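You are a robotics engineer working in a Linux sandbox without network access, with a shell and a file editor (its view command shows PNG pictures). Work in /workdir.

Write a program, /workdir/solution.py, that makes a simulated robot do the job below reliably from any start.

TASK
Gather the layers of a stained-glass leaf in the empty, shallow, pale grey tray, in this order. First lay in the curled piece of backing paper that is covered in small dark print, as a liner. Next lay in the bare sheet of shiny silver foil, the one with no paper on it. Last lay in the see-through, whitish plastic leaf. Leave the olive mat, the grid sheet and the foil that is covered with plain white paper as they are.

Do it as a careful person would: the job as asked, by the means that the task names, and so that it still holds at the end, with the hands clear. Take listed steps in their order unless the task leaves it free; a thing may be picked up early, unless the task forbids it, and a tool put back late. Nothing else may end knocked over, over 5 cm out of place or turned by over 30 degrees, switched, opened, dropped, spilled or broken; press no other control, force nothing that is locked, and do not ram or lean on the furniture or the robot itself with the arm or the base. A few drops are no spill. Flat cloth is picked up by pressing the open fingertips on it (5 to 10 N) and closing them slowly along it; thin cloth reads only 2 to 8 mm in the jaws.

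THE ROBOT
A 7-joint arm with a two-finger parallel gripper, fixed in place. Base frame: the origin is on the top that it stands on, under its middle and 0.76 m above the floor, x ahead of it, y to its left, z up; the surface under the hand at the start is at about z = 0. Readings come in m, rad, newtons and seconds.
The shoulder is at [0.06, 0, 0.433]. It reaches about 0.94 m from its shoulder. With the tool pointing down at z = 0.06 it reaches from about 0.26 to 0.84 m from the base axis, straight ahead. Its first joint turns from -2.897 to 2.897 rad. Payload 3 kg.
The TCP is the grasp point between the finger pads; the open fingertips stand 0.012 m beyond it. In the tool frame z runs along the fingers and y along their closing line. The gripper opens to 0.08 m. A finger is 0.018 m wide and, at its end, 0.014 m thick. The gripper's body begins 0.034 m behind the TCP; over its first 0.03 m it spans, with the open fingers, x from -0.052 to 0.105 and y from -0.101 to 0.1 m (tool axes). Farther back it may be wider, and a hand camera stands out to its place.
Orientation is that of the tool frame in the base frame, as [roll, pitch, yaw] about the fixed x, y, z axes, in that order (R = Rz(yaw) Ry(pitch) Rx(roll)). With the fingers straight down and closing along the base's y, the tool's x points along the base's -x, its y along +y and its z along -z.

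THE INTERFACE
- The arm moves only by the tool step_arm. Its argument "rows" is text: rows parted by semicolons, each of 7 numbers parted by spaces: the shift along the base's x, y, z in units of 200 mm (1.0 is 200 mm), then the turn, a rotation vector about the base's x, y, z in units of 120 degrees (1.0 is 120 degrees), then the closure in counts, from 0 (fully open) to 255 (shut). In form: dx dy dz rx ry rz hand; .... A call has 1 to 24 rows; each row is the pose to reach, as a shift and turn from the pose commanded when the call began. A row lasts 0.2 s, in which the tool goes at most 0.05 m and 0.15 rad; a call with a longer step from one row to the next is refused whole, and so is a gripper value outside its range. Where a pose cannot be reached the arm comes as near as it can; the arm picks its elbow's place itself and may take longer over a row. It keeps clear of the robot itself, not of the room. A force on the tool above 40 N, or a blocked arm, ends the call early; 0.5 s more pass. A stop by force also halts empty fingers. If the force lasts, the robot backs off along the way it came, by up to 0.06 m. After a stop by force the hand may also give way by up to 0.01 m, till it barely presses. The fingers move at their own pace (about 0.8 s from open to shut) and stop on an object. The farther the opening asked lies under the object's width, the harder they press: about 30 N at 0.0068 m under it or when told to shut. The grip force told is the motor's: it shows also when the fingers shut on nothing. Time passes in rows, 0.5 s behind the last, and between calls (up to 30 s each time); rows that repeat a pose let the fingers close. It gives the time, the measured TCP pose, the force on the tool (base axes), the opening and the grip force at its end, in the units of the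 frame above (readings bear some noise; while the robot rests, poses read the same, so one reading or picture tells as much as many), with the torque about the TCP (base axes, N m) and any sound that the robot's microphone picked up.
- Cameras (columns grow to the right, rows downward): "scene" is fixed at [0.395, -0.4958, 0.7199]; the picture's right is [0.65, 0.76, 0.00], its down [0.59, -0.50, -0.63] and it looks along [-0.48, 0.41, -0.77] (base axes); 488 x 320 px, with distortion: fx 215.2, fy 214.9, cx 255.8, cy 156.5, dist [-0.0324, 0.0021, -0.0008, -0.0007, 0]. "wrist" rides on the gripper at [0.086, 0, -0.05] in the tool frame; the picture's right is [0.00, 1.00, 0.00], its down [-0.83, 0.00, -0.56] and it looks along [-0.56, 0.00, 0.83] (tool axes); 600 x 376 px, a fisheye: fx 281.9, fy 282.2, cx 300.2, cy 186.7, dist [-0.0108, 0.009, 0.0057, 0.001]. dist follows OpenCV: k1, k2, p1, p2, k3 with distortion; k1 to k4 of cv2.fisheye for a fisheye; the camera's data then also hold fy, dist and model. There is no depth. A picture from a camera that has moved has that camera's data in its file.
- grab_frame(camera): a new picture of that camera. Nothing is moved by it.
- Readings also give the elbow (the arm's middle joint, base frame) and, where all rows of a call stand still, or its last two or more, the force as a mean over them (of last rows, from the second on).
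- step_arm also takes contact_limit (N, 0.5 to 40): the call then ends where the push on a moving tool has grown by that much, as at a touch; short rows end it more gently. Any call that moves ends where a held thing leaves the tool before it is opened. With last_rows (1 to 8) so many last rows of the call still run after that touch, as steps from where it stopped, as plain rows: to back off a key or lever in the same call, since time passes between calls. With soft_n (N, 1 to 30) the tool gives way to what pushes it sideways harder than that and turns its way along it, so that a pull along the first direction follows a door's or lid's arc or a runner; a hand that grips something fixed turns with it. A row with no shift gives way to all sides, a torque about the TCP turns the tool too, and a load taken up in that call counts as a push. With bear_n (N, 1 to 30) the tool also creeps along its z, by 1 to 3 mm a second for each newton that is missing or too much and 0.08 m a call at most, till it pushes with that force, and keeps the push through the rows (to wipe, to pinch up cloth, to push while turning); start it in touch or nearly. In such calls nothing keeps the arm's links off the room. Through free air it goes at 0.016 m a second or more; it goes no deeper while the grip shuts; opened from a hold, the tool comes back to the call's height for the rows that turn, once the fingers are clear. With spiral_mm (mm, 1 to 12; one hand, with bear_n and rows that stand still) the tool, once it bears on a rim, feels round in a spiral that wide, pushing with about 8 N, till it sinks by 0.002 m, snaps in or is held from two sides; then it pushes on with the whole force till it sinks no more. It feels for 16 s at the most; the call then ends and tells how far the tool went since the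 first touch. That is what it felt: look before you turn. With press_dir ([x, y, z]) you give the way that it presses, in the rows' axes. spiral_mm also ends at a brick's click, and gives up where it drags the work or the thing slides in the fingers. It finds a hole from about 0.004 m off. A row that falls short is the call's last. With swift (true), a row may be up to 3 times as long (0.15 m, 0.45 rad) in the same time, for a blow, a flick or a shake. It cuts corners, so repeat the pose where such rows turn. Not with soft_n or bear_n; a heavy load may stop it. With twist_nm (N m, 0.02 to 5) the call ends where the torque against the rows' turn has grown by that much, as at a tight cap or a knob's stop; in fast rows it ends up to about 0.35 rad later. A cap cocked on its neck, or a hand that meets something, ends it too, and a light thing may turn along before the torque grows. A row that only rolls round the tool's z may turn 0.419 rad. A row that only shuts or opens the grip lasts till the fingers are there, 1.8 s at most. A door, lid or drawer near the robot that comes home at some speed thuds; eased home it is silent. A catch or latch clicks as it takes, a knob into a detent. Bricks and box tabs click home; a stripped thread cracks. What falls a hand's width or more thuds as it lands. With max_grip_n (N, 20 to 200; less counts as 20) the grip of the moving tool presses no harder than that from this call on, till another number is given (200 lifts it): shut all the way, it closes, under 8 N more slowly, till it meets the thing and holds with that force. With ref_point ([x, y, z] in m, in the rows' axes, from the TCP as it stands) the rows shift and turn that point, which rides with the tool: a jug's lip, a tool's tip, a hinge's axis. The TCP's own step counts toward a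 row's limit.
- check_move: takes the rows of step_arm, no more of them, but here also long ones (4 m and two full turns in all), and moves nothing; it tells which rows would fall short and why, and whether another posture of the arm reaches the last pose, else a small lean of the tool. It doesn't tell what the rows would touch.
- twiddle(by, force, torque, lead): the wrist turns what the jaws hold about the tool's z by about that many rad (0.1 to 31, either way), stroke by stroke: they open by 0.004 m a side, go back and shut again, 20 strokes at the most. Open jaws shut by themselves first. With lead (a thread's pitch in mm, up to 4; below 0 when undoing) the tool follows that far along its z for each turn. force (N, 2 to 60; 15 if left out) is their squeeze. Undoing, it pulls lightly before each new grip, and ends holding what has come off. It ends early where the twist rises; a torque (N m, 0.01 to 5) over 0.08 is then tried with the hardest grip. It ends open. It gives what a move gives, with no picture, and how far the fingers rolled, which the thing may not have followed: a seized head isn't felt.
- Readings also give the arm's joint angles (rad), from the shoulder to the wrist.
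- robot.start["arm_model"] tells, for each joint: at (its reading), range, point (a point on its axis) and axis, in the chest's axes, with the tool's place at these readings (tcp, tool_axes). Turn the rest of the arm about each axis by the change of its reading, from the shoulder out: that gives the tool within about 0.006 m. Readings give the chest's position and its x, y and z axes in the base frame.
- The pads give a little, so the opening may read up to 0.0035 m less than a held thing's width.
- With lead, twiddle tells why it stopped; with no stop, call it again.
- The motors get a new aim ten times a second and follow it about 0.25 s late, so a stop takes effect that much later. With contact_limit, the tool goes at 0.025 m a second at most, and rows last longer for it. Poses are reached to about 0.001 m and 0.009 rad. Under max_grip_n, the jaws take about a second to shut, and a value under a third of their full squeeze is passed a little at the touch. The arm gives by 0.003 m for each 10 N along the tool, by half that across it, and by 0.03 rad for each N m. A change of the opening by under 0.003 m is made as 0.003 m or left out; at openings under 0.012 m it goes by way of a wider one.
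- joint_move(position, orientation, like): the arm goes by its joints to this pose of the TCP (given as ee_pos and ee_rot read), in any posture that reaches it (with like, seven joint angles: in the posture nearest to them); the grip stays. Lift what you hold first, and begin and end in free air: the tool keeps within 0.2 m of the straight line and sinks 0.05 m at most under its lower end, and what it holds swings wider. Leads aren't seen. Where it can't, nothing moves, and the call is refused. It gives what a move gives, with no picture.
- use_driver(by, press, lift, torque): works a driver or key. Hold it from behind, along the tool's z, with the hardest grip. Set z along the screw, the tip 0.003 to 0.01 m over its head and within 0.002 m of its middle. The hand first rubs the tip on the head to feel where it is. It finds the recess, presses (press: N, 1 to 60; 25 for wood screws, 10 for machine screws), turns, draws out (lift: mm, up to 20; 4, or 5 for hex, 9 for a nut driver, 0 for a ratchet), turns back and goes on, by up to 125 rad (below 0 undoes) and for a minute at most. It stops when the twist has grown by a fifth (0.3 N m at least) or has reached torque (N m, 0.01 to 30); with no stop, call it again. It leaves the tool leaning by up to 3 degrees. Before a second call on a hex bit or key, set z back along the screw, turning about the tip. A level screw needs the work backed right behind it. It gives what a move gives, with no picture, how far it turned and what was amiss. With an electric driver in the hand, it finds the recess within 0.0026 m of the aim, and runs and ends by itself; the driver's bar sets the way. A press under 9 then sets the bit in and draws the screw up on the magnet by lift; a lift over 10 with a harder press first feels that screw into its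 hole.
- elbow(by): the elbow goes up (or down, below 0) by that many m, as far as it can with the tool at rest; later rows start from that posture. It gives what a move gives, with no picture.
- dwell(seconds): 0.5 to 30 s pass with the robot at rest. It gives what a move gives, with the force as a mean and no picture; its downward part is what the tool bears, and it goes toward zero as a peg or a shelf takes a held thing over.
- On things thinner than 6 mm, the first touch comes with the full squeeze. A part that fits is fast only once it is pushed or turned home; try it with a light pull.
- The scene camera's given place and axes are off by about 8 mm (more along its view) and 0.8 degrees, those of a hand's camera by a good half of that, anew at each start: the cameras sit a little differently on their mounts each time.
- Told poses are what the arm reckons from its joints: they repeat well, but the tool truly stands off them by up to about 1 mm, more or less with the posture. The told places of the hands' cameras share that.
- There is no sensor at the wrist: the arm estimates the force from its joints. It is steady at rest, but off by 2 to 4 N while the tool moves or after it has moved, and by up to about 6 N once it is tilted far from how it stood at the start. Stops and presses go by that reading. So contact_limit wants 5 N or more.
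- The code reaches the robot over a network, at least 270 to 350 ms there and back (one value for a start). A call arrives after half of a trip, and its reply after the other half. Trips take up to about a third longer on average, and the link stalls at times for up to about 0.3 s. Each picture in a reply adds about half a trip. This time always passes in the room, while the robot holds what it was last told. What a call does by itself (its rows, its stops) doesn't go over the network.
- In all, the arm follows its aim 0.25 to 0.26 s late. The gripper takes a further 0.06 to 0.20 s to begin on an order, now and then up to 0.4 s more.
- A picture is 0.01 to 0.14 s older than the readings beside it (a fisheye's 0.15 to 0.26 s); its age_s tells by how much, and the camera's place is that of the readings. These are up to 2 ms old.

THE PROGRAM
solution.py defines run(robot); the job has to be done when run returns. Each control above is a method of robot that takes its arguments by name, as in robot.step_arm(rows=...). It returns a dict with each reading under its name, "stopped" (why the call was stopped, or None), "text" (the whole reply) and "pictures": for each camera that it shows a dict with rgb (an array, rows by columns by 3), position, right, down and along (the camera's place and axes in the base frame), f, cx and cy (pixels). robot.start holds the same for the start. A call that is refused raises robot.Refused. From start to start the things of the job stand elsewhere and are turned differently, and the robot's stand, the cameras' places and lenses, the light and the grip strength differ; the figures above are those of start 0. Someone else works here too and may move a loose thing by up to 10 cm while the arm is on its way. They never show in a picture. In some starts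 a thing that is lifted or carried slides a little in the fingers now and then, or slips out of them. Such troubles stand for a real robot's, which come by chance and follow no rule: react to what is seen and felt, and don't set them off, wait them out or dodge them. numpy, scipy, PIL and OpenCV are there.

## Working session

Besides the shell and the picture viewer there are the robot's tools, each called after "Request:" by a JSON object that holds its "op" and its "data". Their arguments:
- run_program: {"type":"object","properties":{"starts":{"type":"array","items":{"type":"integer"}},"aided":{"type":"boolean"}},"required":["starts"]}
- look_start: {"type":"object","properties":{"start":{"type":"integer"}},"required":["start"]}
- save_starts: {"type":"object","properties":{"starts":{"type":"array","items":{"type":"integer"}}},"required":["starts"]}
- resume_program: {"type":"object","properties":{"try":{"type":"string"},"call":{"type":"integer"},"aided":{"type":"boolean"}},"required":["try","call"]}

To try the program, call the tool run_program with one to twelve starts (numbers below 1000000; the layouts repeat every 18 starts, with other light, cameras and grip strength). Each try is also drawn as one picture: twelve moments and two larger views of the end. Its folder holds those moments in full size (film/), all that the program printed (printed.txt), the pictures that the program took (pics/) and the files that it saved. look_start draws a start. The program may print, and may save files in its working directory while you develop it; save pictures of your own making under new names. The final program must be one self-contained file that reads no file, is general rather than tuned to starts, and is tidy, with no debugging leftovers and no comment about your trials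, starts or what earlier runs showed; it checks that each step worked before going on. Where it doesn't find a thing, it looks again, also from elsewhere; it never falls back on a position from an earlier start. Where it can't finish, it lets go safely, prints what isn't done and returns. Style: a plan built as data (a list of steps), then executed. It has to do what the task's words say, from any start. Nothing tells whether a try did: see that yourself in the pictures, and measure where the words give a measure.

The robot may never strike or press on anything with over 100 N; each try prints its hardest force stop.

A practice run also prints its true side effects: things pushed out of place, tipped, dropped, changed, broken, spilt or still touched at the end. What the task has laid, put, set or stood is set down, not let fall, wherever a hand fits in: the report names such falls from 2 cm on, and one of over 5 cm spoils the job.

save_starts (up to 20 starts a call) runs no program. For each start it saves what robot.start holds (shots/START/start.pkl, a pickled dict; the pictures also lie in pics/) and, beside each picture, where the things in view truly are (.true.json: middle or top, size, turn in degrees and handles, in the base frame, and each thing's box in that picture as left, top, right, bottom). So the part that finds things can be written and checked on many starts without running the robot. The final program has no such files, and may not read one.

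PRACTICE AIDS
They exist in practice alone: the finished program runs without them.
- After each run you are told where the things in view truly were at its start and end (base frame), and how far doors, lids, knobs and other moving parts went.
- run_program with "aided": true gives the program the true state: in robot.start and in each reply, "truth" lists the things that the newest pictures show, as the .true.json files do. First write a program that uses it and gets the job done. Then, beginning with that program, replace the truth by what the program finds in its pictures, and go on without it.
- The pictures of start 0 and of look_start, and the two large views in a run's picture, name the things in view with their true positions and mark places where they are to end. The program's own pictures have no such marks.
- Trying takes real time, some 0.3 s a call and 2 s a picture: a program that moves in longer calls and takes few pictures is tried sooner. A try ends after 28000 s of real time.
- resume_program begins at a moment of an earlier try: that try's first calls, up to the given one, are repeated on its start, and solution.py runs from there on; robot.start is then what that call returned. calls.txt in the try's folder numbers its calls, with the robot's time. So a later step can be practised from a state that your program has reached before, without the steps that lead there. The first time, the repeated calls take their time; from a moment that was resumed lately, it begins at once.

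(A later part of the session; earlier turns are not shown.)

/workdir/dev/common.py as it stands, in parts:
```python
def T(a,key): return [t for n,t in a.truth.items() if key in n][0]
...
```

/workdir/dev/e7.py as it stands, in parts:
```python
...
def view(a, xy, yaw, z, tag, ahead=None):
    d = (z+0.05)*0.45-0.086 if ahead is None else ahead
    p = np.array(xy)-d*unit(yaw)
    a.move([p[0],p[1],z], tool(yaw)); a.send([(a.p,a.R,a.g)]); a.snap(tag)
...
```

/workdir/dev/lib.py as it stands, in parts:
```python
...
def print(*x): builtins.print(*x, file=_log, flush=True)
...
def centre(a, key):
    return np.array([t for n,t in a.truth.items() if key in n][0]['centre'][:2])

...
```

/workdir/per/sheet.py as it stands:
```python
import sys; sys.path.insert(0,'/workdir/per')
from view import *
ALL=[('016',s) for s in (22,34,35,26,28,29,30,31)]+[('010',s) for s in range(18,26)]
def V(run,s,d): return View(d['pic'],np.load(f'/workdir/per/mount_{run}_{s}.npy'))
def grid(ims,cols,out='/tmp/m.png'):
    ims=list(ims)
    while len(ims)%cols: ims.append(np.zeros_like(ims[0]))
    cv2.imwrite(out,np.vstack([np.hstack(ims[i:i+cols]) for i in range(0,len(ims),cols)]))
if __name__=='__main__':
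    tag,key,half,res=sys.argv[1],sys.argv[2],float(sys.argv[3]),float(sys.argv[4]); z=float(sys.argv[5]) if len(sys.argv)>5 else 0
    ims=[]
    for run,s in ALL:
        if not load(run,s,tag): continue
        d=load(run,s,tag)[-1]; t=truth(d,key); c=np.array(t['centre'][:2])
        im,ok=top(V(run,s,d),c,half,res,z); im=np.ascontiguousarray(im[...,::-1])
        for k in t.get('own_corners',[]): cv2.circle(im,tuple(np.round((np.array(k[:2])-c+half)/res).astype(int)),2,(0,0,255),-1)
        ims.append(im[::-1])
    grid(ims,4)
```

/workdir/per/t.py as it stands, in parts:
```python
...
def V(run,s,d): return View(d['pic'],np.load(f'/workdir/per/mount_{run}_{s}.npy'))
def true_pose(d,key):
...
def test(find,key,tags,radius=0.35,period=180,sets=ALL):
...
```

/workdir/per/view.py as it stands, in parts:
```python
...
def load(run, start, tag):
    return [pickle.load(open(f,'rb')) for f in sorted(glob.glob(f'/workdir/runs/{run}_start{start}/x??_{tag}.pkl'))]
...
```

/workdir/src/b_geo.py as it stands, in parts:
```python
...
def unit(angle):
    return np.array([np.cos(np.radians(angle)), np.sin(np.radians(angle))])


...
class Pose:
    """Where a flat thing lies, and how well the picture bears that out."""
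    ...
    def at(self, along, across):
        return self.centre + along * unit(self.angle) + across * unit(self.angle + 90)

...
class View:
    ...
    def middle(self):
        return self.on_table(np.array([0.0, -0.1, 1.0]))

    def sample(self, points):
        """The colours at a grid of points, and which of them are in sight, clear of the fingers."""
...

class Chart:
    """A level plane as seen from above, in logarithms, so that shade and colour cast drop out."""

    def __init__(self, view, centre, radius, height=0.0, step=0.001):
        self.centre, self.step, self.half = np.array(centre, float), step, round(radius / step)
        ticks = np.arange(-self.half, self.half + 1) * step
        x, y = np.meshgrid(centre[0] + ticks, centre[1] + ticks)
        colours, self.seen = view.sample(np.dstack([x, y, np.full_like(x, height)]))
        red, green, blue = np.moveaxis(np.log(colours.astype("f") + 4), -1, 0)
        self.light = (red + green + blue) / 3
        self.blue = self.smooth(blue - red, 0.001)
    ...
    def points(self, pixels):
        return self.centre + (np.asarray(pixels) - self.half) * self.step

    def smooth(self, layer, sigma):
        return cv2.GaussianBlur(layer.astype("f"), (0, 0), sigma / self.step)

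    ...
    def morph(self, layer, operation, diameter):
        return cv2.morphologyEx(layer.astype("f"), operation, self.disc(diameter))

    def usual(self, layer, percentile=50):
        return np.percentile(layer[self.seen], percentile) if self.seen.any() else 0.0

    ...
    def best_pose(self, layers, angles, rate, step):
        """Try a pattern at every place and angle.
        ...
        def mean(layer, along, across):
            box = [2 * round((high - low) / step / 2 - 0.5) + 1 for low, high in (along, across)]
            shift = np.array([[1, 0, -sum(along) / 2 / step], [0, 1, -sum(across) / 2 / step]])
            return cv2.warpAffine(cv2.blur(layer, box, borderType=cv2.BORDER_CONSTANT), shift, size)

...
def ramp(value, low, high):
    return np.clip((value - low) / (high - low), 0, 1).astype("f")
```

View /tmp/m.png

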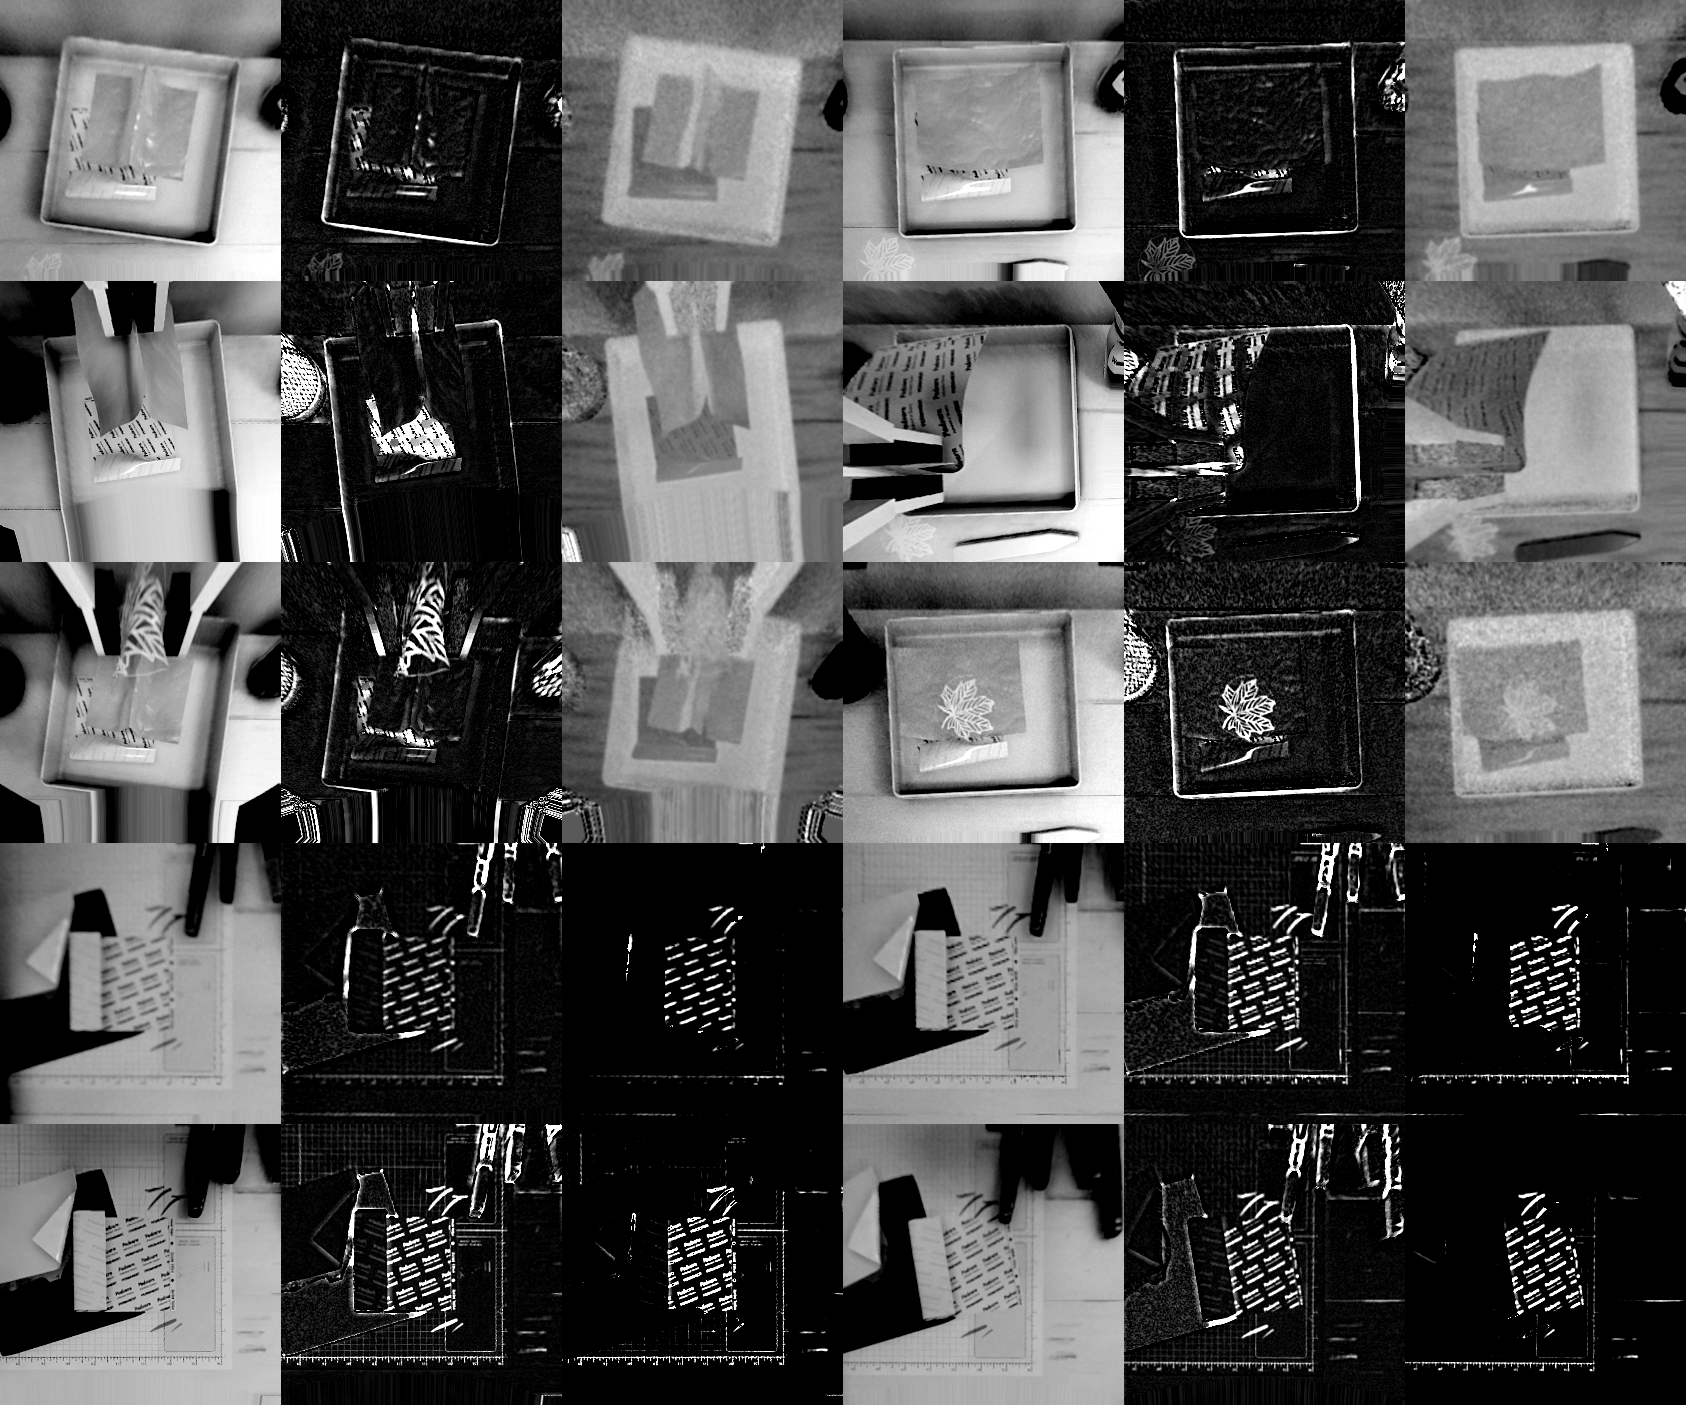

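```bash
cd /workdir; cat > src/c_find.py <<'E'
# ---------------------------------------------------------------- finding the things

def span(length, middle=0.0):
    return middle - length / 2, middle + length / 2


def oriented(axis, across, along):
    """A box that lies `across` the given axis of a pattern and `along` the other."""
    return (tuple(sorted(across)), along)[::1 - 2 * axis]


def filled(mean, layer, size, margin=0.012):
    """How evenly a layer fills a rectangle, less how much of it there is beside the rectangle."""
    halves = [((-side / 2, 0), (0, side / 2)) for side in size]
    inside = np.array([mean(layer, *box) for box in itertools.product(*halves)])
    beside = np.array([mean(layer, *oriented(axis, span(margin, sign * (size[axis] + margin) / 2), span(size[1 - axis])))
                       for axis, sign in itertools.product((0, 1), (1, -1))])
    return (inside.mean(0) + inside.min(0) - beside.mean(0) - beside.max(0)) / 2


def outlined(mean, layers, box):
    """How much of a box's outline is a step in the layers."""
    total = 0
    for axis in (0, 1):
        before, after = (oriented(axis, (0, sign * 0.003), span(0.008)) for sign in (-1, 1))
        steps = np.tanh(sum(abs(mean(layer, *after) - mean(layer, *before)) for layer in layers))
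        total = total + sum(mean(steps, *oriented(axis, span(0.001, at), box[1 - axis])) for at in box[axis]) / 4
    return total


def near(angle):
    return angle + np.arange(-7, 8)


def find_tray(view, centre, radius):
    """The tray is bluer than the table and ends in a thin bright rim."""
    def layers(chart):
        pale = chart.pale()
        rim = ramp(chart.morph(chart.light, cv2.MORPH_TOPHAT, 0.008), 0.03, 0.12)
        return [chart.blue * pale, pale, rim * chart.seen]

    def rate(mean, blue, pale, rim):
        total = 0
        for axis, sign in itertools.product((0, 1), (1, -1)):
            inner, outer = (oriented(axis, span(0.009, side * sign * 0.007), span(0.012)) for side in (-1, 1))
            shares = mean(pale, *inner) + 1e-6, mean(pale, *outer) + 1e-6
            rise = ramp(mean(blue, *inner) / shares[0] - mean(blue, *outer) / shares[1], 0.01, 0.05)
            line = mean(rim, *oriented(axis, span(0.003), span(0.012))) - mean(rim, *inner)
            wall = rise * (np.minimum(*shares) > 0.6) * (0.3 + 0.7 * ramp(line, 0.0, 0.7))
            place = span(0.001, sign * (TRAY_SIZE[axis] / 2 - 0.001))
            total = total + mean(wall, *oriented(axis, place, span(TRAY_SIZE[1 - axis]))) / 4
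        return total

    chart = Chart(view, centre, radius + 0.14, TRAY_HEIGHT)
    rough = chart.best_pose(layers(chart), range(0, 180, 3), rate, 0.003)
    chart = Chart(view, rough.centre, 0.16, TRAY_HEIGHT)
    return chart.best_pose(layers(chart), np.r_[near(rough.angle), near(rough.angle + 90)], rate, 0.001)


def ground(chart):
    """The brightness with thin dark strokes taken out."""
    return chart.morph(chart.light, cv2.MORPH_CLOSE, 0.006)


def ink(chart):
    """Thin, dark, colourless strokes on an even pale ground."""
    blank = ground(chart)
    even = chart.morph(blank, cv2.MORPH_GRADIENT, 0.006) < 0.15
    bright = blank > chart.usual(chart.light, 75) - 0.5
    colour = abs(chart.blue - chart.smooth(chart.blue, 0.005))
    return ramp(blank - chart.light - 2 * colour, 0.04, 0.14) * chart.pale() * even * bright


def find_paper(view, centre, radius):
    """The pose of the printed face, pointing away from the blank curl along one of its long sides."""
    def rate_face(mean, strokes):
        return filled(mean, strokes, PRINT_SIZE)

    def rate_whole(mean, strokes, light, blue, curl_light, curl_blue):
        face = span(PRINT_SIZE[0]), span(PRINT_SIZE[1])
        curl = span(CURL_WIDTH, -(PRINT_SIZE[0] + CURL_WIDTH) / 2), face[1]
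        return (3 * rate_face(mean, strokes) + outlined(mean, (light, blue), face)
                + outlined(mean, (curl_light, curl_blue), curl))

    chart = Chart(view, centre, radius + 0.07, 0.001)
    rough = chart.best_pose([ink(chart)], range(0, 180, 6), rate_face, 0.003)
    low, high = (Chart(view, rough.centre, 0.11, height) for height in (0.001, CURL_HEIGHT))
    layers = [ink(low), ground(low) / 0.2, low.blue / 0.05, ground(high) / 0.2, high.blue / 0.05]
    fine = low.best_pose(layers, np.r_[near(rough.angle), near(rough.angle + 180)], rate_whole, 0.001)
    return Pose(fine.centre, fine.angle, rough.rating)


def find_foil(view, centre, radius):
    """The bare foil is a whole rectangle of glints."""
    def glints(chart):
        spots = chart.morph(ground(chart), cv2.MORPH_TOPHAT, 0.02)
        return ramp(spots, 0.04, 0.15) * chart.pale() * (chart.light > chart.usual(chart.light, 75) - 0.1)

    def rate_glints(mean, spots):
        return filled(mean, spots, FOIL_SIZE)

    def rate_whole(mean, spots, light, blue):
        return rate_glints(mean, spots) + outlined(mean, (light, blue), [span(side) for side in FOIL_SIZE])

    chart = Chart(view, centre, radius + 0.1)
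    rough = chart.best_pose([glints(chart)], range(0, 180, 6), rate_glints, 0.003)
    chart = Chart(view, rough.centre, 0.15)
    layers = [glints(chart), chart.light / 0.2, chart.blue / 0.05]
    fine = chart.best_pose(layers, range(0, 180, 2), rate_whole, 0.002)
    fine = chart.best_pose(layers, near(fine.angle), rate_whole, 0.001)
    return Pose(fine.centre, fine.angle, rough.rating), fine.rating


E
python - <<'E'
exec(open('/workdir/per/t.py').read())
S=ALL[:8]+ALL[9:12]
test(find_tray,'marker tray',['s1','s2','s3','paper','paper_over','tray1','foil_over','tray2','leaf_over','tray3'],period=180,sets=S)
test(find_paper,'printed',['s1','s2','s3','s4','paper','paper_pre','tray1','foil','tray2'],sets=S,period=360)
test(lambda *a: find_foil(*a)[0],'flat foil',['s1','s2','s3','s4','paper','foil','foil_pre','tray1'],sets=S)
test(lambda *a: (lambda r: Pose(r[0].centre,r[0].angle,r[1]))(find_foil(*a)),'flat foil',['s1','s2','s3','s4','paper','foil','foil_pre','tray1'],sets=S)
E
```

```text
s1 1.1s 0.63(-3,6,0) 0.75(-2,-2,-1) 0.56(2,-1,0) 0.68(-3,-1,0) 0.63(1,2,0) 0.58(-1,-1,0) 0.67(3,2,1) 0.70(-2,-2,-1) 0.68(-4,0,0) 0.52(-0,2,0) 0.59(-0,3,-1)
s2 1.2s 0.14x 0.14x 0.25(15,1,1) 0.27(-16,-1,0) 0.28(2,4,0) 0.28(-15,-2,1) 0.25(14,3,1) 0.21(-2,-3,0) 0.25(-18,-1,0) 0.27(-1,18,0) 0.27(-6,9,-90)
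s3 1.1s 0.14x 0.14x 0.14x 0.14x 0.14x 0.14x 0.14x 0.14x 0.15x 0.14x 0.14x
paper 1.2s 0.08x 0.11x 0.14x 0.12x 0.13x 0.11x 0.14x 0.14x 0.11x 0.11x 0.11x
paper_over 1.2s 0.38(-1,3,0) 0.41(-0,-1,-1) 0.33(-0,-0,-1) 0.35(-3,-0,1) 0.32(1,1,0) 0.28(-2,0,1) 0.40(1,0,0) 0.41(-1,-1,-1) 0.41(-3,-1,-1) 0.34(2,3,0) 0.37(1,2,-1)
tray1 1.1s 0.65(-1,5,0) 0.67(-3,-1,-1) 0.60(2,1,0) 0.57(-2,-2,0) 0.67(1,3,0) 0.58(-1,-1,0) 0.67(2,1,1) 0.70(-2,-2,0) 0.58(-3,-0,0) 0.54(-0,2,0) 0.58(0,3,0)
foil_over 1.1s 0.32(-1,-16,0) 0.29(-22,-1,0) 0.30(14,0,0) 0.24(-11,-1,1) 0.31(13,2,0) 0.29(-12,-1,0) 0.32(19,2,1) 0.32(-11,-2,0) 0.22(-24,0,1) 0.36(0,-2,0) 0.24(-0,15,1)
tray2 1.1s 0.66(-1,4,0) 0.71(-2,-1,-1) 0.63(1,1,0) 0.59(-2,-1,0) 0.65(1,2,0) 0.57(-1,-1,0) 0.70(2,1,1) 0.71(-2,-2,0) 0.58(-4,-0,0) 0.57(-0,1,0) 0.59(0,3,0)
leaf_over 1.1s 0.22(-1,-12,0) 0.25(1,-0,0) 0.24(-5,1,0) 0.19(7,-2,0) 0.22(-8,2,0) 0.21(19,-1,0) 0.23(-4,1,1) 0.30(1,-1,0) 0.17(6,-1,0) 0.25(-0,-2,0) 0.21(-2,0,-1)
tray3 1.2s 0.60(-1,5,0) 0.70(-3,-2,-1) 0.59(2,1,0) 0.61(-2,-1,0) 0.60(1,2,0) 0.55(-1,-1,0) 0.60(2,1,1) 0.70(-2,-1,0) 0.54(-4,0,0) 0.56(0,2,0) 0.65(-0,3,0)
s1 0.4s 0.04x 0.03x 0.03x 0.04x 0.03x 0.03x 0.04x 0.03x 0.04x 0.02x 0.03x
s2 0.4s 0.22(-1,-2,-1) 0.15(-1,0,-1) 0.22(-2,0,-1) 0.24(-1,0,-1) 0.23(0,0,-1) 0.23(-1,1,-1) 0.20(-1,-0,-1) 0.20(-1,-0,-1) 0.23(-3,-0,-1) 0.18(-2,0,-1) 0.22(-2,-1,-1)
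s3 0.4s 0.21(-2,-2,-1) 0.14(-1,-0,-1) 0.20(-2,-0,-1) 0.23(-1,-1,-1) 0.21(0,-0,-1) 0.21(-1,-0,-1) 0.19(-0,-1,-1) 0.20(-1,-1,-1) 0.24(-3,-1,-1) 0.16(-1,-0,-1) 0.20(-2,-1,-1)
s4 0.4s 0.08x 0.05x 0.06x 0.09x 0.09x 0.08x 0.08x 0.06x 0.06x 0.07x 0.09x
paper 0.4s 0.21(-2,-2,-1) 0.18(-1,-1,-0) 0.24(-1,0,-1) 0.24(-0,-1,-1) 0.24(1,0,-1) 0.25(-0,1,-1) 0.23(0,-1,-1) 0.24(-1,-1,-1) 0.24(-3,-2,-1) 0.23(-1,-0,0) 0.25(-2,-1,-1)
paper_pre 0.4s 0.18(-15,-15,-85) 0.15(-16,-15,-89) 0.17(-15,-13,-90) 0.17(-15,-14,-90) 0.17(-12,-14,-86) 0.18(-14,-13,-90) 0.16(-14,-16,-88) 0.17(-13,-17,84) 0.16(-16,-15,-86) 0.16(-15,-16,-86) 0.17(-17,-15,-90)
tray1 0.4s 0.18(-3,-0,-1) 0.16(-0,0,-0) 0.19(0,-0,1) 0.18(-0,-1,-2) 0.18(0,-2,1) 0.17(1,-1,0) 0.18(0,-1,1) 0.18(-0,0,-0) 0.17(-1,1,-0) 0.17(0,0,0) 0.20(-1,-0,-0)
foil 0.4s 0.10x 0.08x 0.11x 0.11x 0.13x 0.12x 0.11x 0.09x 0.12x 0.13x 0.10x
tray2 0.4s 0.07x 0.04x 0.07x 0.07x 0.06x 0.06x 0.04x 0.04x 0.07x 0.06x 0.04x
s1 0.6s 0.06x 0.05x 0.06x 0.07x 0.07x 0.06x 0.07x 0.05x 0.06x 0.06x 0.07x
s2 0.7s 0.03x 0.06x 0.03x 0.03x 0.03x 0.03x 0.03x 0.03x 0.03x 0.05x 0.03x
s3 0.7s 0.24(-1,-3,1) 0.28(-0,-2,-0) 0.21(-1,1,1) 0.20(1,1,-0) 0.12(2,-0,-0) 0.18(1,1,-0) 0.16(1,-1,-0) 0.25(0,-0,-0) 0.04x 0.17(-0,1,-0) 0.17(-1,0,-0)
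s4 0.7s 0.32(-2,-3,-0) 0.21(-1,-1,-1) 0.18(-1,1,-0) 0.30(1,1,-0) 0.29(3,1,-0) 0.30(1,1,-0) 0.31(2,-0,-0) 0.18(0,-1,-0) 0.15(-2,-2,-1) 0.33(0,1,-0) 0.30(0,-0,-0)
paper 0.6s 0.23(-1,-3,-0) 0.24x 0.18x 0.19x 0.12x 0.15x 0.16x 0.21x 0.10x 0.11x 0.12x
foil 0.6s 0.19(-1,-1,-0) 0.19(1,-1,-0) 0.17(-1,-0,-0) 0.19(1,0,-0) 0.09(2,-0,-0) 0.17(1,1,-0) 0.18(1,0,-0) 0.17(0,-0,-0) 0.14(-1,-2,-0) 0.22(-0,1,-0) 0.18(-0,-1,-0)
foil_pre 0.6s 0.12x 0.12x 0.11x 0.12x 0.12x 0.13x 0.12x 0.12x 0.11x 0.18(-1,1,-0) 0.12x
tray1 0.7s 0.07x 0.07x 0.08x 0.08x 0.07x 0.07x 0.08x 0.07x 0.06x 0.09x 0.09x
s1 0.7s 0.74x 0.64x 0.72x 0.74x 0.75x 0.76x 0.78x 0.74x 0.75x 0.77x 0.76x
s2 0.7s 0.64x 0.65x 0.73x 0.81x 0.82x 0.82x 0.67x 0.68x 0.66x 0.65x 0.73x
s3 0.6s 0.88(-1,-3,1) 0.82(-0,-2,-0) 0.69(-1,1,1) 0.84(1,1,-0) 0.82(2,-0,-0) 0.81(1,1,-0) 0.71(1,-1,-0) 0.78(0,-0,-0) 0.63x 0.81(-0,1,-0) 0.84(-1,0,-0)
s4 0.6s 0.95(-2,-3,-0) 0.74(-1,-1,-1) 0.72(-1,1,-0) 0.96(1,1,-0) 0.96(3,1,-0) 0.90(1,1,-0) 0.85(2,-0,-0) 0.72(0,-1,-0) 0.82(-2,-2,-1) 0.86(0,1,-0) 0.96(0,-0,-0)
paper 0.6s 0.86(-1,-3,-0) 0.83x 0.75x 0.76x 0.78x 0.83x 0.74x 0.73x 0.83x 0.81x 0.80x
foil 0.6s 0.94(-1,-1,-0) 0.92(1,-1,-0) 0.85(-1,-0,-0) 0.95(1,0,-0) 0.89(2,-0,-0) 0.93(1,1,-0) 0.91(1,0,-0) 0.88(0,-0,-0) 0.80(-1,-2,-0) 1.00(-0,1,-0) 0.93(-0,-1,-0)
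foil_pre 0.6s 0.89x 0.91x 0.89x 0.88x 0.91x 0.91x 0.87x 0.87x 0.93x 0.92(-1,1,-0) 0.91x
tray1 0.7s 0.73x 0.78x 0.70x 0.78x 0.63x 0.77x 0.63x 0.77x 0.81x 0.67x 0.78x
```

```bash
cd /workdir; python - <<'E'
s=open('src/c_find.py').read()
i=s.index('def find_foil')
s=s[:i]+'''def find_foil(view, centre, radius):
    """The bare foil is a whole rectangle of glints and shades."""
    def glitter(chart):
        blank, white = chart.morph(chart.light, cv2.MORPH_CLOSE, 0.004), chart.usual(chart.light, 75)
        lightest, darkest = (chart.morph(blank, way, 0.012) for way in (cv2.MORPH_DILATE, cv2.MORPH_ERODE))
        wavy = np.minimum(*(chart.morph(blank, way, 0.02) for way in (cv2.MORPH_TOPHAT, cv2.MORPH_BLACKHAT)) )
        relief = chart.morph(blank, cv2.MORPH_TOPHAT, 0.02) + chart.morph(blank, cv2.MORPH_BLACKHAT, 0.02)
        return ramp(relief, 0.05, 0.2) * chart.pale() * (lightest > white - 0.15) * (darkest > white - 0.7)

    def rate_glitter(mean, spots):
        return filled(mean, spots, FOIL_SIZE)

    def rate_whole(mean, spots, light, blue):
        return rate_glitter(mean, spots) + outlined(mean, (light, blue), [span(side) for side in FOIL_SIZE])

    chart = Chart(view, centre, radius + 0.1)
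    rough = chart.best_pose([glitter(chart)], range(0, 180, 6), rate_glitter, 0.003)
    chart = Chart(view, rough.centre, 0.15)
    layers = [glitter(chart), chart.light / 0.2, chart.blue / 0.05]
    fine = chart.best_pose(layers, range(0, 180, 2), rate_whole, 0.002)
    fine = chart.best_pose(layers, near(fine.angle), rate_whole, 0.001)
    return Pose(fine.centre, fine.angle, rough.rating * view.shows(fine, FOIL_SIZE))


'''
s=s.replace("    return Pose(fine.centre, fine.angle, rough.rating)\n","    return Pose(fine.centre, fine.angle, rough.rating * view.shows(fine, PRINT_SIZE))\n")
open('src/c_find.py','w').write(s)
s=open('src/b_geo.py').read()
s=s.replace('''

class Chart:''','''
    def shows(self, pose, size):
        """Whether all of a rectangle on the table is in sight."""
        corners = [[[*pose.at(x * size[0], y * size[1]), 0.0] for x in (-0.5, 0.5)] for y in (-0.5, 0.5)]
        return bool(self.sample(np.array(corners))[1].all())


class Chart:''')
open('src/b_geo.py','w').write(s)
E
python - <<'E'
exec(open('/workdir/per/t.py').read())
S=ALL[:8]+ALL[9:12]
test(find_paper,'printed',['s4','paper_pre','foil','foil_pre','tray2'],sets=S,period=360)
test(find_foil,'flat foil',['s1','s2','s3','s4','paper','foil','foil_pre','tray1','tray2','leaf'],sets=S)
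def g(a,lo,hi): return cv2.cvtColor((ramp(a,lo,hi)*255).astype('u1')[::-1],cv2.COLOR_GRAY2BGR)
ims=[]
for (run,s) in (ALL[1],ALL[3],ALL[11],ALL[5]):
  for tag in ('s1','leaf','tray3'):
    d=load(run,s,tag)[-1]; v=V(run,s,d); T=true_pose(d,'acetate')
    c=Chart(v,T.centre,0.07,step=0.0005); m=c.usual(c.light); b=c.usual(c.blue)
    ims+=[g(c.morph(c.smooth(c.light,0.0005),cv2.MORPH_TOPHAT,0.008),0,0.12),g(c.blue,b-0.06,b+0.06)]
grid(ims,6)
E
```

```text
s4 0.5s 0.08x 0.05x 0.06x 0.09x 0.09x 0.08x 0.00x 0.06x 0.06x 0.07x 0.09x
paper_pre 0.5s 0.00(-15,-15,-85) 0.00(-16,-15,-89) 0.00(-15,-13,-90) 0.00(-15,-14,-90) 0.00(-12,-14,-86) 0.00(-14,-13,-90) 0.00(-14,-16,-88) 0.00(-13,-17,84) 0.00(-16,-15,-86) 0.00(-15,-16,-86) 0.00(-17,-15,-90)
foil 0.5s 0.10x 0.08x 0.11x 0.11x 0.13x 0.12x 0.11x 0.09x 0.12x 0.13x 0.10x
foil_pre 0.4s 0.00x 0.00x 0.00x 0.00x 0.00x 0.00x 0.00x 0.00x 0.00x 0.00x 0.00x
tray2 0.5s 0.00x 0.04x 0.07x 0.07x 0.00x 0.06x 0.00x 0.04x 0.07x 0.06x 0.04x
s1 0.7s 0.00x 0.15x 0.13x 0.12x 0.00x 0.16x 0.17x 0.11x 0.12x 0.11x 0.14x
s2 0.7s 0.19x 0.23x 0.15x 0.14x 0.15x 0.15x 0.19x 0.00x 0.12x 0.19x 0.19x
s3 0.7s 0.51(-1,-2,-0) 0.51(-0,-1,-0) 0.43(-1,1,-0) 0.43(1,1,-0) 0.29(2,-0,-0) 0.43(1,1,-0) 0.35(1,-1,-0) 0.50(1,-0,-0) 0.19x 0.38(-1,0,-0) 0.37(-1,-0,-0)
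s4 0.8s 0.75(-1,-3,-0) 0.64(-1,-1,-1) 0.64(-1,2,-0) 0.70(2,1,-0) 0.71(3,-0,-0) 0.71(1,0,-0) 0.73(1,-1,-0) 0.58(1,-1,-0) 0.63(-1,-1,-0) 0.71(0,1,-0) 0.68(0,-0,-0)
paper 0.8s 0.00(-1,-3,-0) 0.00(-1,-1,-1) 0.00(-2,1,-0) 0.00(-1,0,-0) 0.00(1,1,-0) 0.00(-0,1,-0) 0.00(-1,0,-0) 0.00(-0,-1,-0) 0.00x 0.00x 0.00x
foil 0.8s 0.63(-1,-2,-0) 0.62(1,-2,-0) 0.59(0,1,-0) 0.64(1,1,-0) 0.47(2,-0,-0) 0.64(0,1,-0) 0.62(1,-1,-0) 0.58(1,-1,-0) 0.60(-1,-2,-0) 0.67(-0,1,-0) 0.60(-0,-1,-0)
foil_pre 0.8s 0.00x 0.00x 0.00x 0.00x 0.00x 0.00x 0.00x 0.00x 0.00x 0.00(-0,1,-0) 0.00x
tray1 0.8s 0.21x 0.20x 0.00x 0.00x 0.13x 0.00x 0.18x 0.19x 0.00x 0.00x 0.00x
tray2 0.8s 0.16x 0.17x 0.17x 0.00x 0.00x 0.00x 0.00x 0.16x 0.00x 0.00x 0.00x
leaf 0.7s 0.00x 0.00x 0.00x 0.00x 0.00x 0.00(-17,13,-12) 0.00x 0.00x 0.00x 0.00x 0.00x
```

View /tmp/m.png

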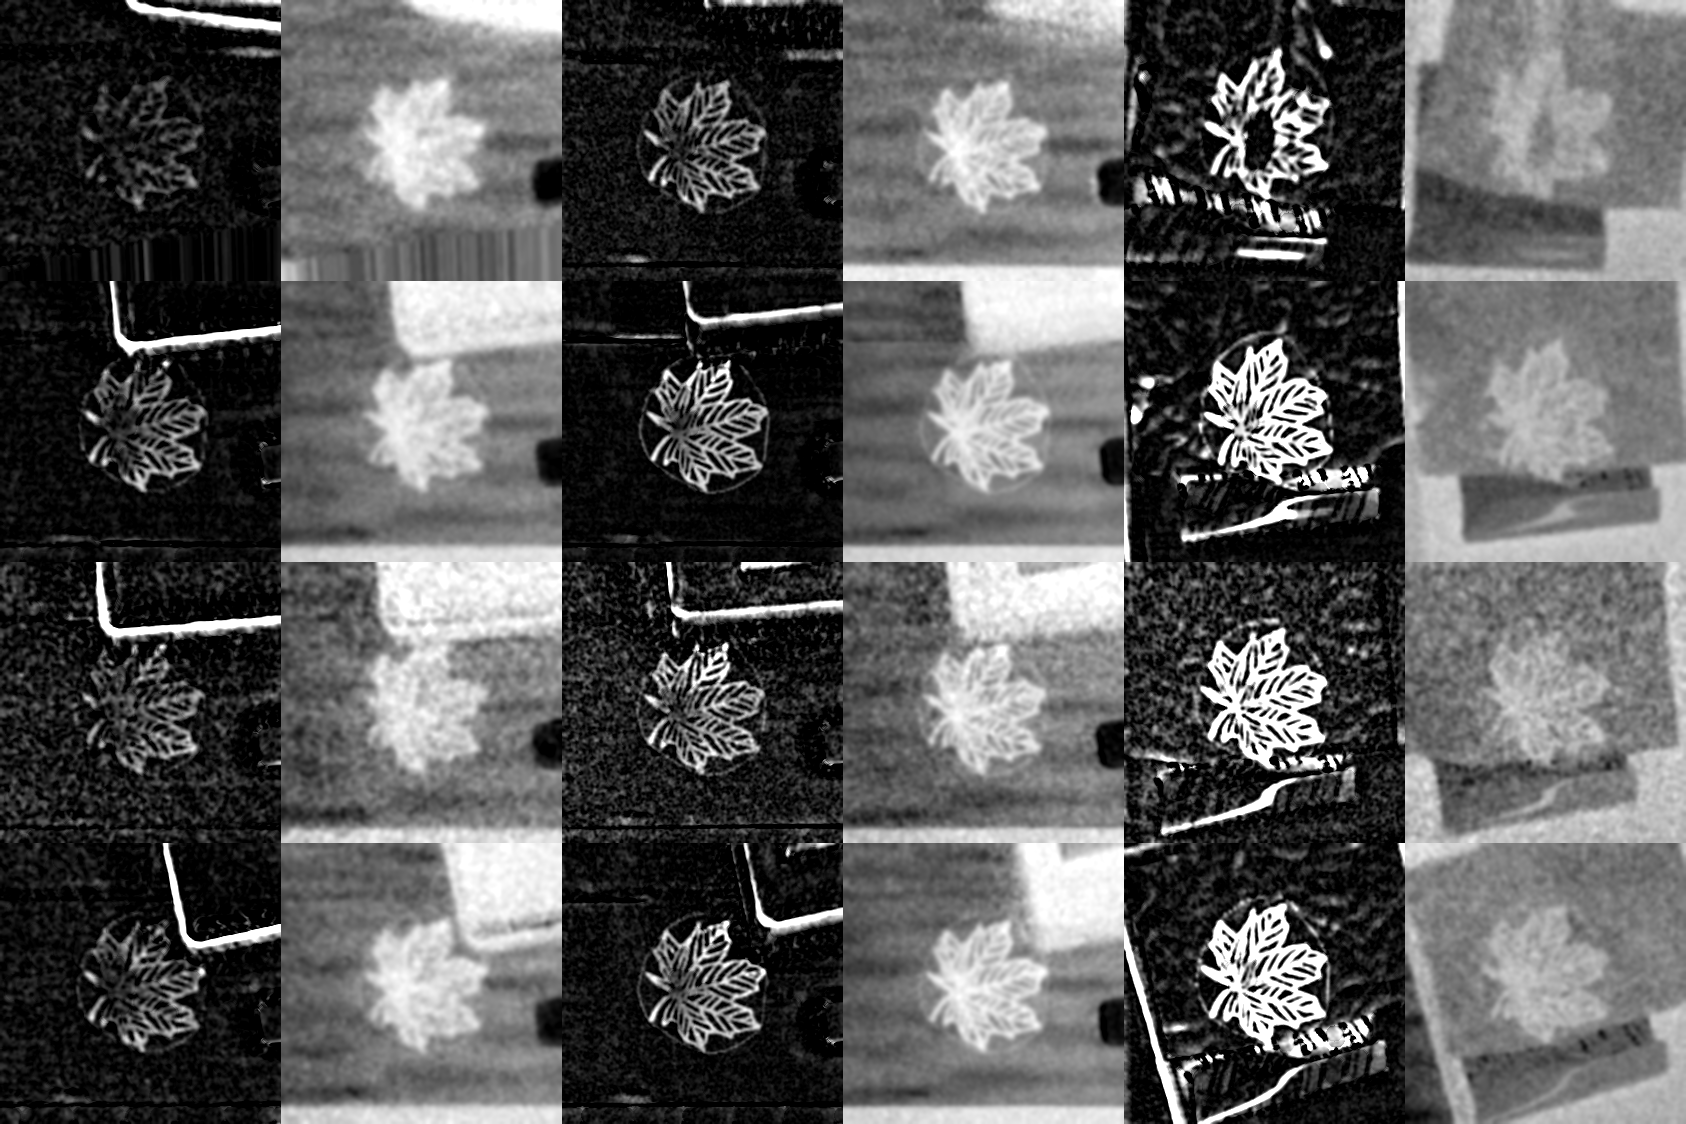

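```bash
cd /workdir; cat >> src/c_find.py <<'E'
def find_leaf(view, centre, radius):
    """The leaf is a round patch of white veins that is lighter and bluer than what it lies on."""
    chart = Chart(view, centre, radius + 0.05)
    veins = ramp(chart.morph(chart.smooth(chart.light, 0.0007), cv2.MORPH_TOPHAT, 0.008), 0.005, 0.03)
    ring = [0.041 * unit(angle) for angle in range(0, 360, 45)]
    core = [0.012 * unit(angle) for angle in range(0, 360, 90)]

    def rate(mean, blue, light, veins, pale):
        def patches(layer, places, size):
            return np.array([mean(layer, span(size, x), span(size, y)) for x, y in places])

        def excess(layer):
            return patches(layer, core, 0.016).min(0) - np.sort(patches(layer, ring, 0.01), axis=0)[-3]

        clear = (patches(pale, core, 0.016).min(0) > 0.95) & (patches(pale, ring, 0.01).mean(0) > 0.7)
        return clear * ramp(excess(blue), 0, 0.03) * ramp(excess(light), -0.08, -0.02) * ramp(excess(veins), -0.1, 0.3)

    leaf = chart.best_pose([chart.blue, chart.light, veins, chart.pale()], [0], rate, 0.002)
    chart = Chart(view, leaf.centre, 0.05)
    places = chart.points(np.dstack(np.indices(chart.blue.shape)[::-1]))
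    for _ in range(8):
        away = np.linalg.norm(places - leaf.centre, axis=-1)
        base = np.percentile(chart.blue[(away > 0.036) & (away < 0.046)], 40)
        weight = ramp(chart.blue - base, 0.01, 0.025) * (away < LEAF_RADIUS) + 1e-9
        leaf.centre = np.tensordot(weight, places, 2) / weight.sum()
    return leaf


E
python - <<'E'
exec(open('/workdir/per/t.py').read())
S=ALL[:8]+ALL[9:12]
test(find_leaf,'acetate',['s1','s2','s3','s4','paper','foil','tray1','tray2','leaf','leaf_pre','leaf_held','leaf_over','tray3'],sets=S)
for tag in ('s3','paper','tray1','foil','s4'):
  o=[]
  for run,s in S:
    d=load(run,s,tag)[-1]; v=V(run,s,d); p=find_paper(v,v.middle(),0.35); c=Chart(v,p.centre,0.03)
    o.append(f"{p.rating:.2f}:{np.std(ground(c)):.2f}:{np.std(c.morph(c.light,cv2.MORPH_CLOSE,0.009)):.2f}:{np.round(p.centre,2)}")
  print(tag,*o[:7])
E
```

```text
s1 0.1s 1.00(3,-4,0) 0.84(0,-1,0) 1.00(2,-2,0) 1.00(2,-1,0) 1.00(3,-1,0) 1.00(3,1,0) 0.81(2,-1,0) 1.00(2,-2,0) 1.00(2,-2,0) 0.93(1,-1,0) 0.97(1,-1,0)
s2 0.1s 0.40x 0.32x 0.84(3,-2,0) 0.44x 0.47x 0.63x 0.42x 0.89(3,-1,0) 1.00(1,-2,0) 0.43x 0.53x
s3 0.1s 0.38x 0.57x 0.60(1,-2,0) 1.00x 1.00x 0.96x 0.70x 0.68x 0.64(1,-3,0) 1.00x 1.00x
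s4 0.1s 0.62x 0.48x 0.07x 0.39x 0.37x 0.46x 0.34x 0.14x 0.09x 0.37x 0.43x
paper 0.1s 0.16x 0.20x 0.69x 0.39x 0.49x 0.26x 0.86x 0.79x 0.08x 0.44x 0.15x
foil 0.1s 0.61x 0.52x 0.72x 0.85x 1.00x 0.75x 0.53x 0.73x 0.70x 0.45x 0.55x
tray1 0.1s 0.14x 0.05x 0.05x 0.11x 0.22(4,-2,0) 0.07x 0.04x 0.03x 0.02x 0.03x 0.03x
tray2 0.1s 0.54x 0.38x 0.38x 0.72x 0.65x 0.57x 0.55x 0.74x 0.53x 0.04x 0.45x
leaf 0.1s 1.00(1,-4,0) 1.00(1,-3,0) 0.79(3,-3,0) 1.00(3,-2,0) 1.00(4,-1,0) 1.00(3,-0,0) 1.00(3,-2,0) 0.68(3,-2,0) 1.00(2,-3,0) 1.00(2,-1,0) 1.00(2,-2,0)
leaf_pre 0.1s 0.96(1,-4,0) 1.00(1,-3,0) 1.00(3,-2,0) 0.48(2,-1,0) 0.63(3,-1,0) 0.76(2,1,0) 0.80(2,-1,0) 1.00(2,-2,0) 1.00(2,-2,0) 0.60(2,-2,0) 0.60(2,-1,0)
leaf_held 0.1s 0.01x 0.01(-23,-12,0) 0.02x 0.01x 0.02(-22,-19,0) 0.02(-19,-19,0) 0.03x 0.03x
leaf_over 0.1s 0.21x 0.05(-10,4,0) 0.05x 0.07x 0.02x 0.00x 0.21x 0.02x 0.02(-21,3,0) 0.01x 0.01(-3,-13,0)
tray3 0.1s 0.79(1,-1,0) 0.50x 0.73(-4,6,0) 0.77(-0,3,0) 0.69x 0.79(-1,4,0) 0.73(1,1,0) 0.70x 0.54x 0.06x 0.79(-1,1,0)
s3 0.21:0.04:0.03:[0.27 0.16] 0.14:0.05:0.04:[0.27 0.12] 0.20:0.04:0.03:[0.32 0.12] 0.23:0.03:0.03:[0.32 0.17] 0.21:0.04:0.03:[0.32 0.17] 0.21:0.03:0.03:[0.32 0.17] 0.19:0.04:0.04:[0.32 0.16]
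paper 0.21:0.02:0.02:[0.3  0.17] 0.18:0.03:0.02:[0.3  0.12] 0.24:0.02:0.02:[0.32 0.12] 0.24:0.03:0.02:[0.32 0.16] 0.24:0.02:0.02:[0.32 0.17] 0.25:0.02:0.02:[0.32 0.17] 0.23:0.02:0.02:[0.32 0.17]
tray1 0.18:0.03:0.03:[0.18 0.58] 0.16:0.03:0.03:[0.17 0.51] 0.19:0.01:0.01:[0.23 0.54] 0.18:0.03:0.03:[0.19 0.55] 0.18:0.02:0.02:[0.23 0.54] 0.17:0.02:0.02:[0.21 0.54] 0.18:0.02:0.01:[0.22 0.54]
foil 0.10:0.15:0.11:[0.57 0.1 ] 0.08:0.12:0.11:[0.66 0.12] 0.11:0.18:0.17:[0.7  0.12] 0.11:0.14:0.10:[0.62 0.1 ] 0.13:0.08:0.04:[0.62 0.1 ] 0.12:0.12:0.10:[0.63 0.1 ] 0.11:0.16:0.15:[0.7  0.17]
s4 0.08:0.38:0.38:[0.6  0.06] 0.05:0.15:0.14:[0.52 0.  ] 0.06:0.37:0.34:[0.42 0.21] 0.09:0.45:0.39:[0.41 0.26] 0.09:0.46:0.42:[0.41 0.26] 0.08:0.38:0.35:[0.42 0.26] 0.00:0.44:0.44:[0.26 0.23]
```

```bash
cd /workdir; python - <<'E'
s=open('src/c_find.py').read()
i=s.index('def find_leaf')
s=s[:i]+'''def veins(chart):
    """How far thin bright lines stand out."""
    return chart.morph(chart.smooth(chart.light, 0.0007), cv2.MORPH_TOPHAT, 0.008)


def patches(mean, layer, count, distance, size):
    """A layer's means over square patches that stand in a circle."""
    places = [distance * unit(angle) for angle in np.arange(count) * 360 / count]
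    return np.array([mean(layer, span(size, x), span(size, y)) for x, y in places])


def find_leaf(view, centre, radius):
    """On the table, the leaf is a round patch of faint veins, a little lighter and bluer than the wood."""
    def rate(mean, blue, light, lines, rough):
        def excess(layer, rank):
            core, ring = patches(mean, layer, 4, 0.012, 0.016), patches(mean, layer, 12, 0.04, 0.01)
            return core.min(0) - np.sort(ring, axis=0)[rank]

        calm = patches(mean, rough, 4, 0.012, 0.016).max(0) + np.sort(patches(mean, rough, 12, 0.04, 0.01), axis=0)[6]
        return (ramp(excess(blue, 7), 0.005, 0.025) * ramp(excess(light, 6), -0.03, 0.01)
                * ramp(excess(lines, 6), -0.002, 0.004) * ramp(calm, 0.3, 0.05))

    chart = Chart(view, centre, radius + 0.05)
    rough = (chart.morph(chart.light, cv2.MORPH_GRADIENT, 0.008) > 0.3) | ~chart.pale()
    leaf = chart.best_pose([chart.blue, chart.light, veins(chart), rough], [0], rate, 0.002)
    chart = Chart(view, leaf.centre, 0.055, step=0.0005)
    places = chart.points(np.dstack(np.indices(chart.blue.shape)[::-1]))
    for _ in range(8):
        away = np.linalg.norm(places - leaf.centre, axis=-1)
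        tint = chart.blue - np.percentile(chart.blue[(away > 0.036) & (away < 0.046)], 40)
        weight = ramp(tint, 0.01, 0.025) * (away < LEAF_RADIUS) + 1e-9
        leaf.centre = np.tensordot(weight, places, 2) / weight.sum()
    lines = veins(chart)
    drawn = (lines > 0.6 * np.percentile(lines[away < 0.025], 85)) & (tint > 0.005) & (away < LEAF_RADIUS + 0.003)
    drawn = chart.morph(drawn, cv2.MORPH_CLOSE, 0.003).astype("u1")
    _, labels, stats, _ = cv2.connectedComponentsWithStats(drawn)
    if len(stats) > 1:
        middle, size = cv2.minEnclosingCircle(places[labels == 1 + stats[1:, cv2.CC_STAT_AREA].argmax()].astype("f") * 1000)
        if abs(size / 1000 - LEAF_RADIUS) < 0.004:
            leaf.centre = np.array(middle) / 1000
        else: leaf.angle=9
    return leaf


'''
open('src/c_find.py','w').write(s)
E
python - <<'E'
exec(open('/workdir/per/t.py').read())
S=ALL[:8]+ALL[9:12]
test(find_leaf,'acetate',['s1','s2','s3','s4','paper','foil','tray1','tray2','leaf','leaf_pre','leaf_held','leaf_over','tray3'],sets=S)
E
```

```text
s1 0.2s 1.00(2,-3,0) 1.00(2,-0,0) 1.00(2,-1,0) 1.00(4,-1,0) 1.00(4,-0,0) 1.00(3,0,0) 1.00(3,-0,0) 1.00(7,-2,0) 1.00(2,-2,0) 1.00(3,-1,0) 1.00(4,-3,0)
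s2 0.1s 1.00x 0.79x 1.00x 0.91x 1.00x 1.00x 1.00x 1.00x 1.00(3,-3,0) 1.00x 1.00x
s3 0.2s 0.94x 0.79x 1.00x 1.00(3,-0,9) 1.00x 1.00x 1.00x 1.00x 1.00(7,-8,0) 1.00x 1.00x
s4 0.2s 0.03x 0.38x 0.32x 0.07x 0.10x 0.08x 0.16x 0.33x 0.65x 0.24x 0.11x
paper 0.2s 0.11x 0.37x 0.20x 0.17x 0.22x 0.24x 0.32x 0.13x 0.09x 0.53x 0.19x
foil 0.2s 1.00x 0.65x 1.00x 1.00x 1.00x 1.00x 1.00x 1.00x 1.00x 0.04x 0.83x
tray1 0.1s 0.11x 0.09x 0.06x 0.08x 0.43x 0.13x 0.36(2,-7,0) 0.07x 0.01x 0.03x 0.03x
tray2 0.1s 0.08x 0.47x 0.74x 0.46x 0.97x 0.87x 0.28x 0.85x 0.30x 0.07x 0.67x
leaf 0.2s 1.00(2,-4,0) 1.00(2,-2,0) 1.00(3,-1,0) 1.00(3,-1,0) 1.00(4,-0,0) 1.00(3,0,0) 1.00(3,-1,0) 1.00(4,-1,0) 1.00(2,-2,0) 1.00(2,-1,0) 1.00(2,-2,0)
leaf_pre 0.1s 1.00(3,-2,0) 1.00(2,-2,0) 1.00(2,-1,0) 0.36(3,-1,0) 0.57(4,-0,0) 0.68(2,0,0) 0.99(3,-1,0) 1.00(3,-1,0) 1.00(1,-2,0) 0.68(2,-1,0) 0.70(1,-2,0)
leaf_held 0.2s 0.08x 0.00x 0.07x 0.00x 0.01x 0.00x 0.02x 0.01x
leaf_over 0.1s 0.01x 0.00x 0.00x 0.00x 0.00x 0.00x 0.02x 0.08x 0.00x 0.00x 0.00x
tray3 0.1s 0.23x 0.66x 1.00x 0.09x 0.68x 0.46x 0.37x 1.00x 0.59x 0.03x 0.56x
```

```bash
cd /workdir; python - <<'E'
exec(open('/workdir/per/t.py').read())
ims=[]
for tag in ('s2','s3','foil','tray2'):
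  for run,s in (ALL[0],ALL[2],ALL[4],ALL[7]):
    d=load(run,s,tag)[-1]; v=V(run,s,d); p=find_leaf(v,v.middle(),0.35); c=Chart(v,p.centre,0.08,step=0.0008); b=c.usual(c.blue)
    t=np.arange(-100,101)*0.0008; X,Y=np.meshgrid(p.centre[0]+t,p.centre[1]+t); im=v.sample(np.dstack([X,Y,0*X]))[0][::-1,:,::-1].copy()
    cv2.putText(im,f'{tag} {p.rating:.2f}',(3,12),0,0.45,(0,0,255)); ims+=[im,cv2.cvtColor((ramp(c.blue,b-.06,b+.06)*255).astype('u1')[::-1],8)]
grid(ims,8)
E
```

```text
(no output)
```

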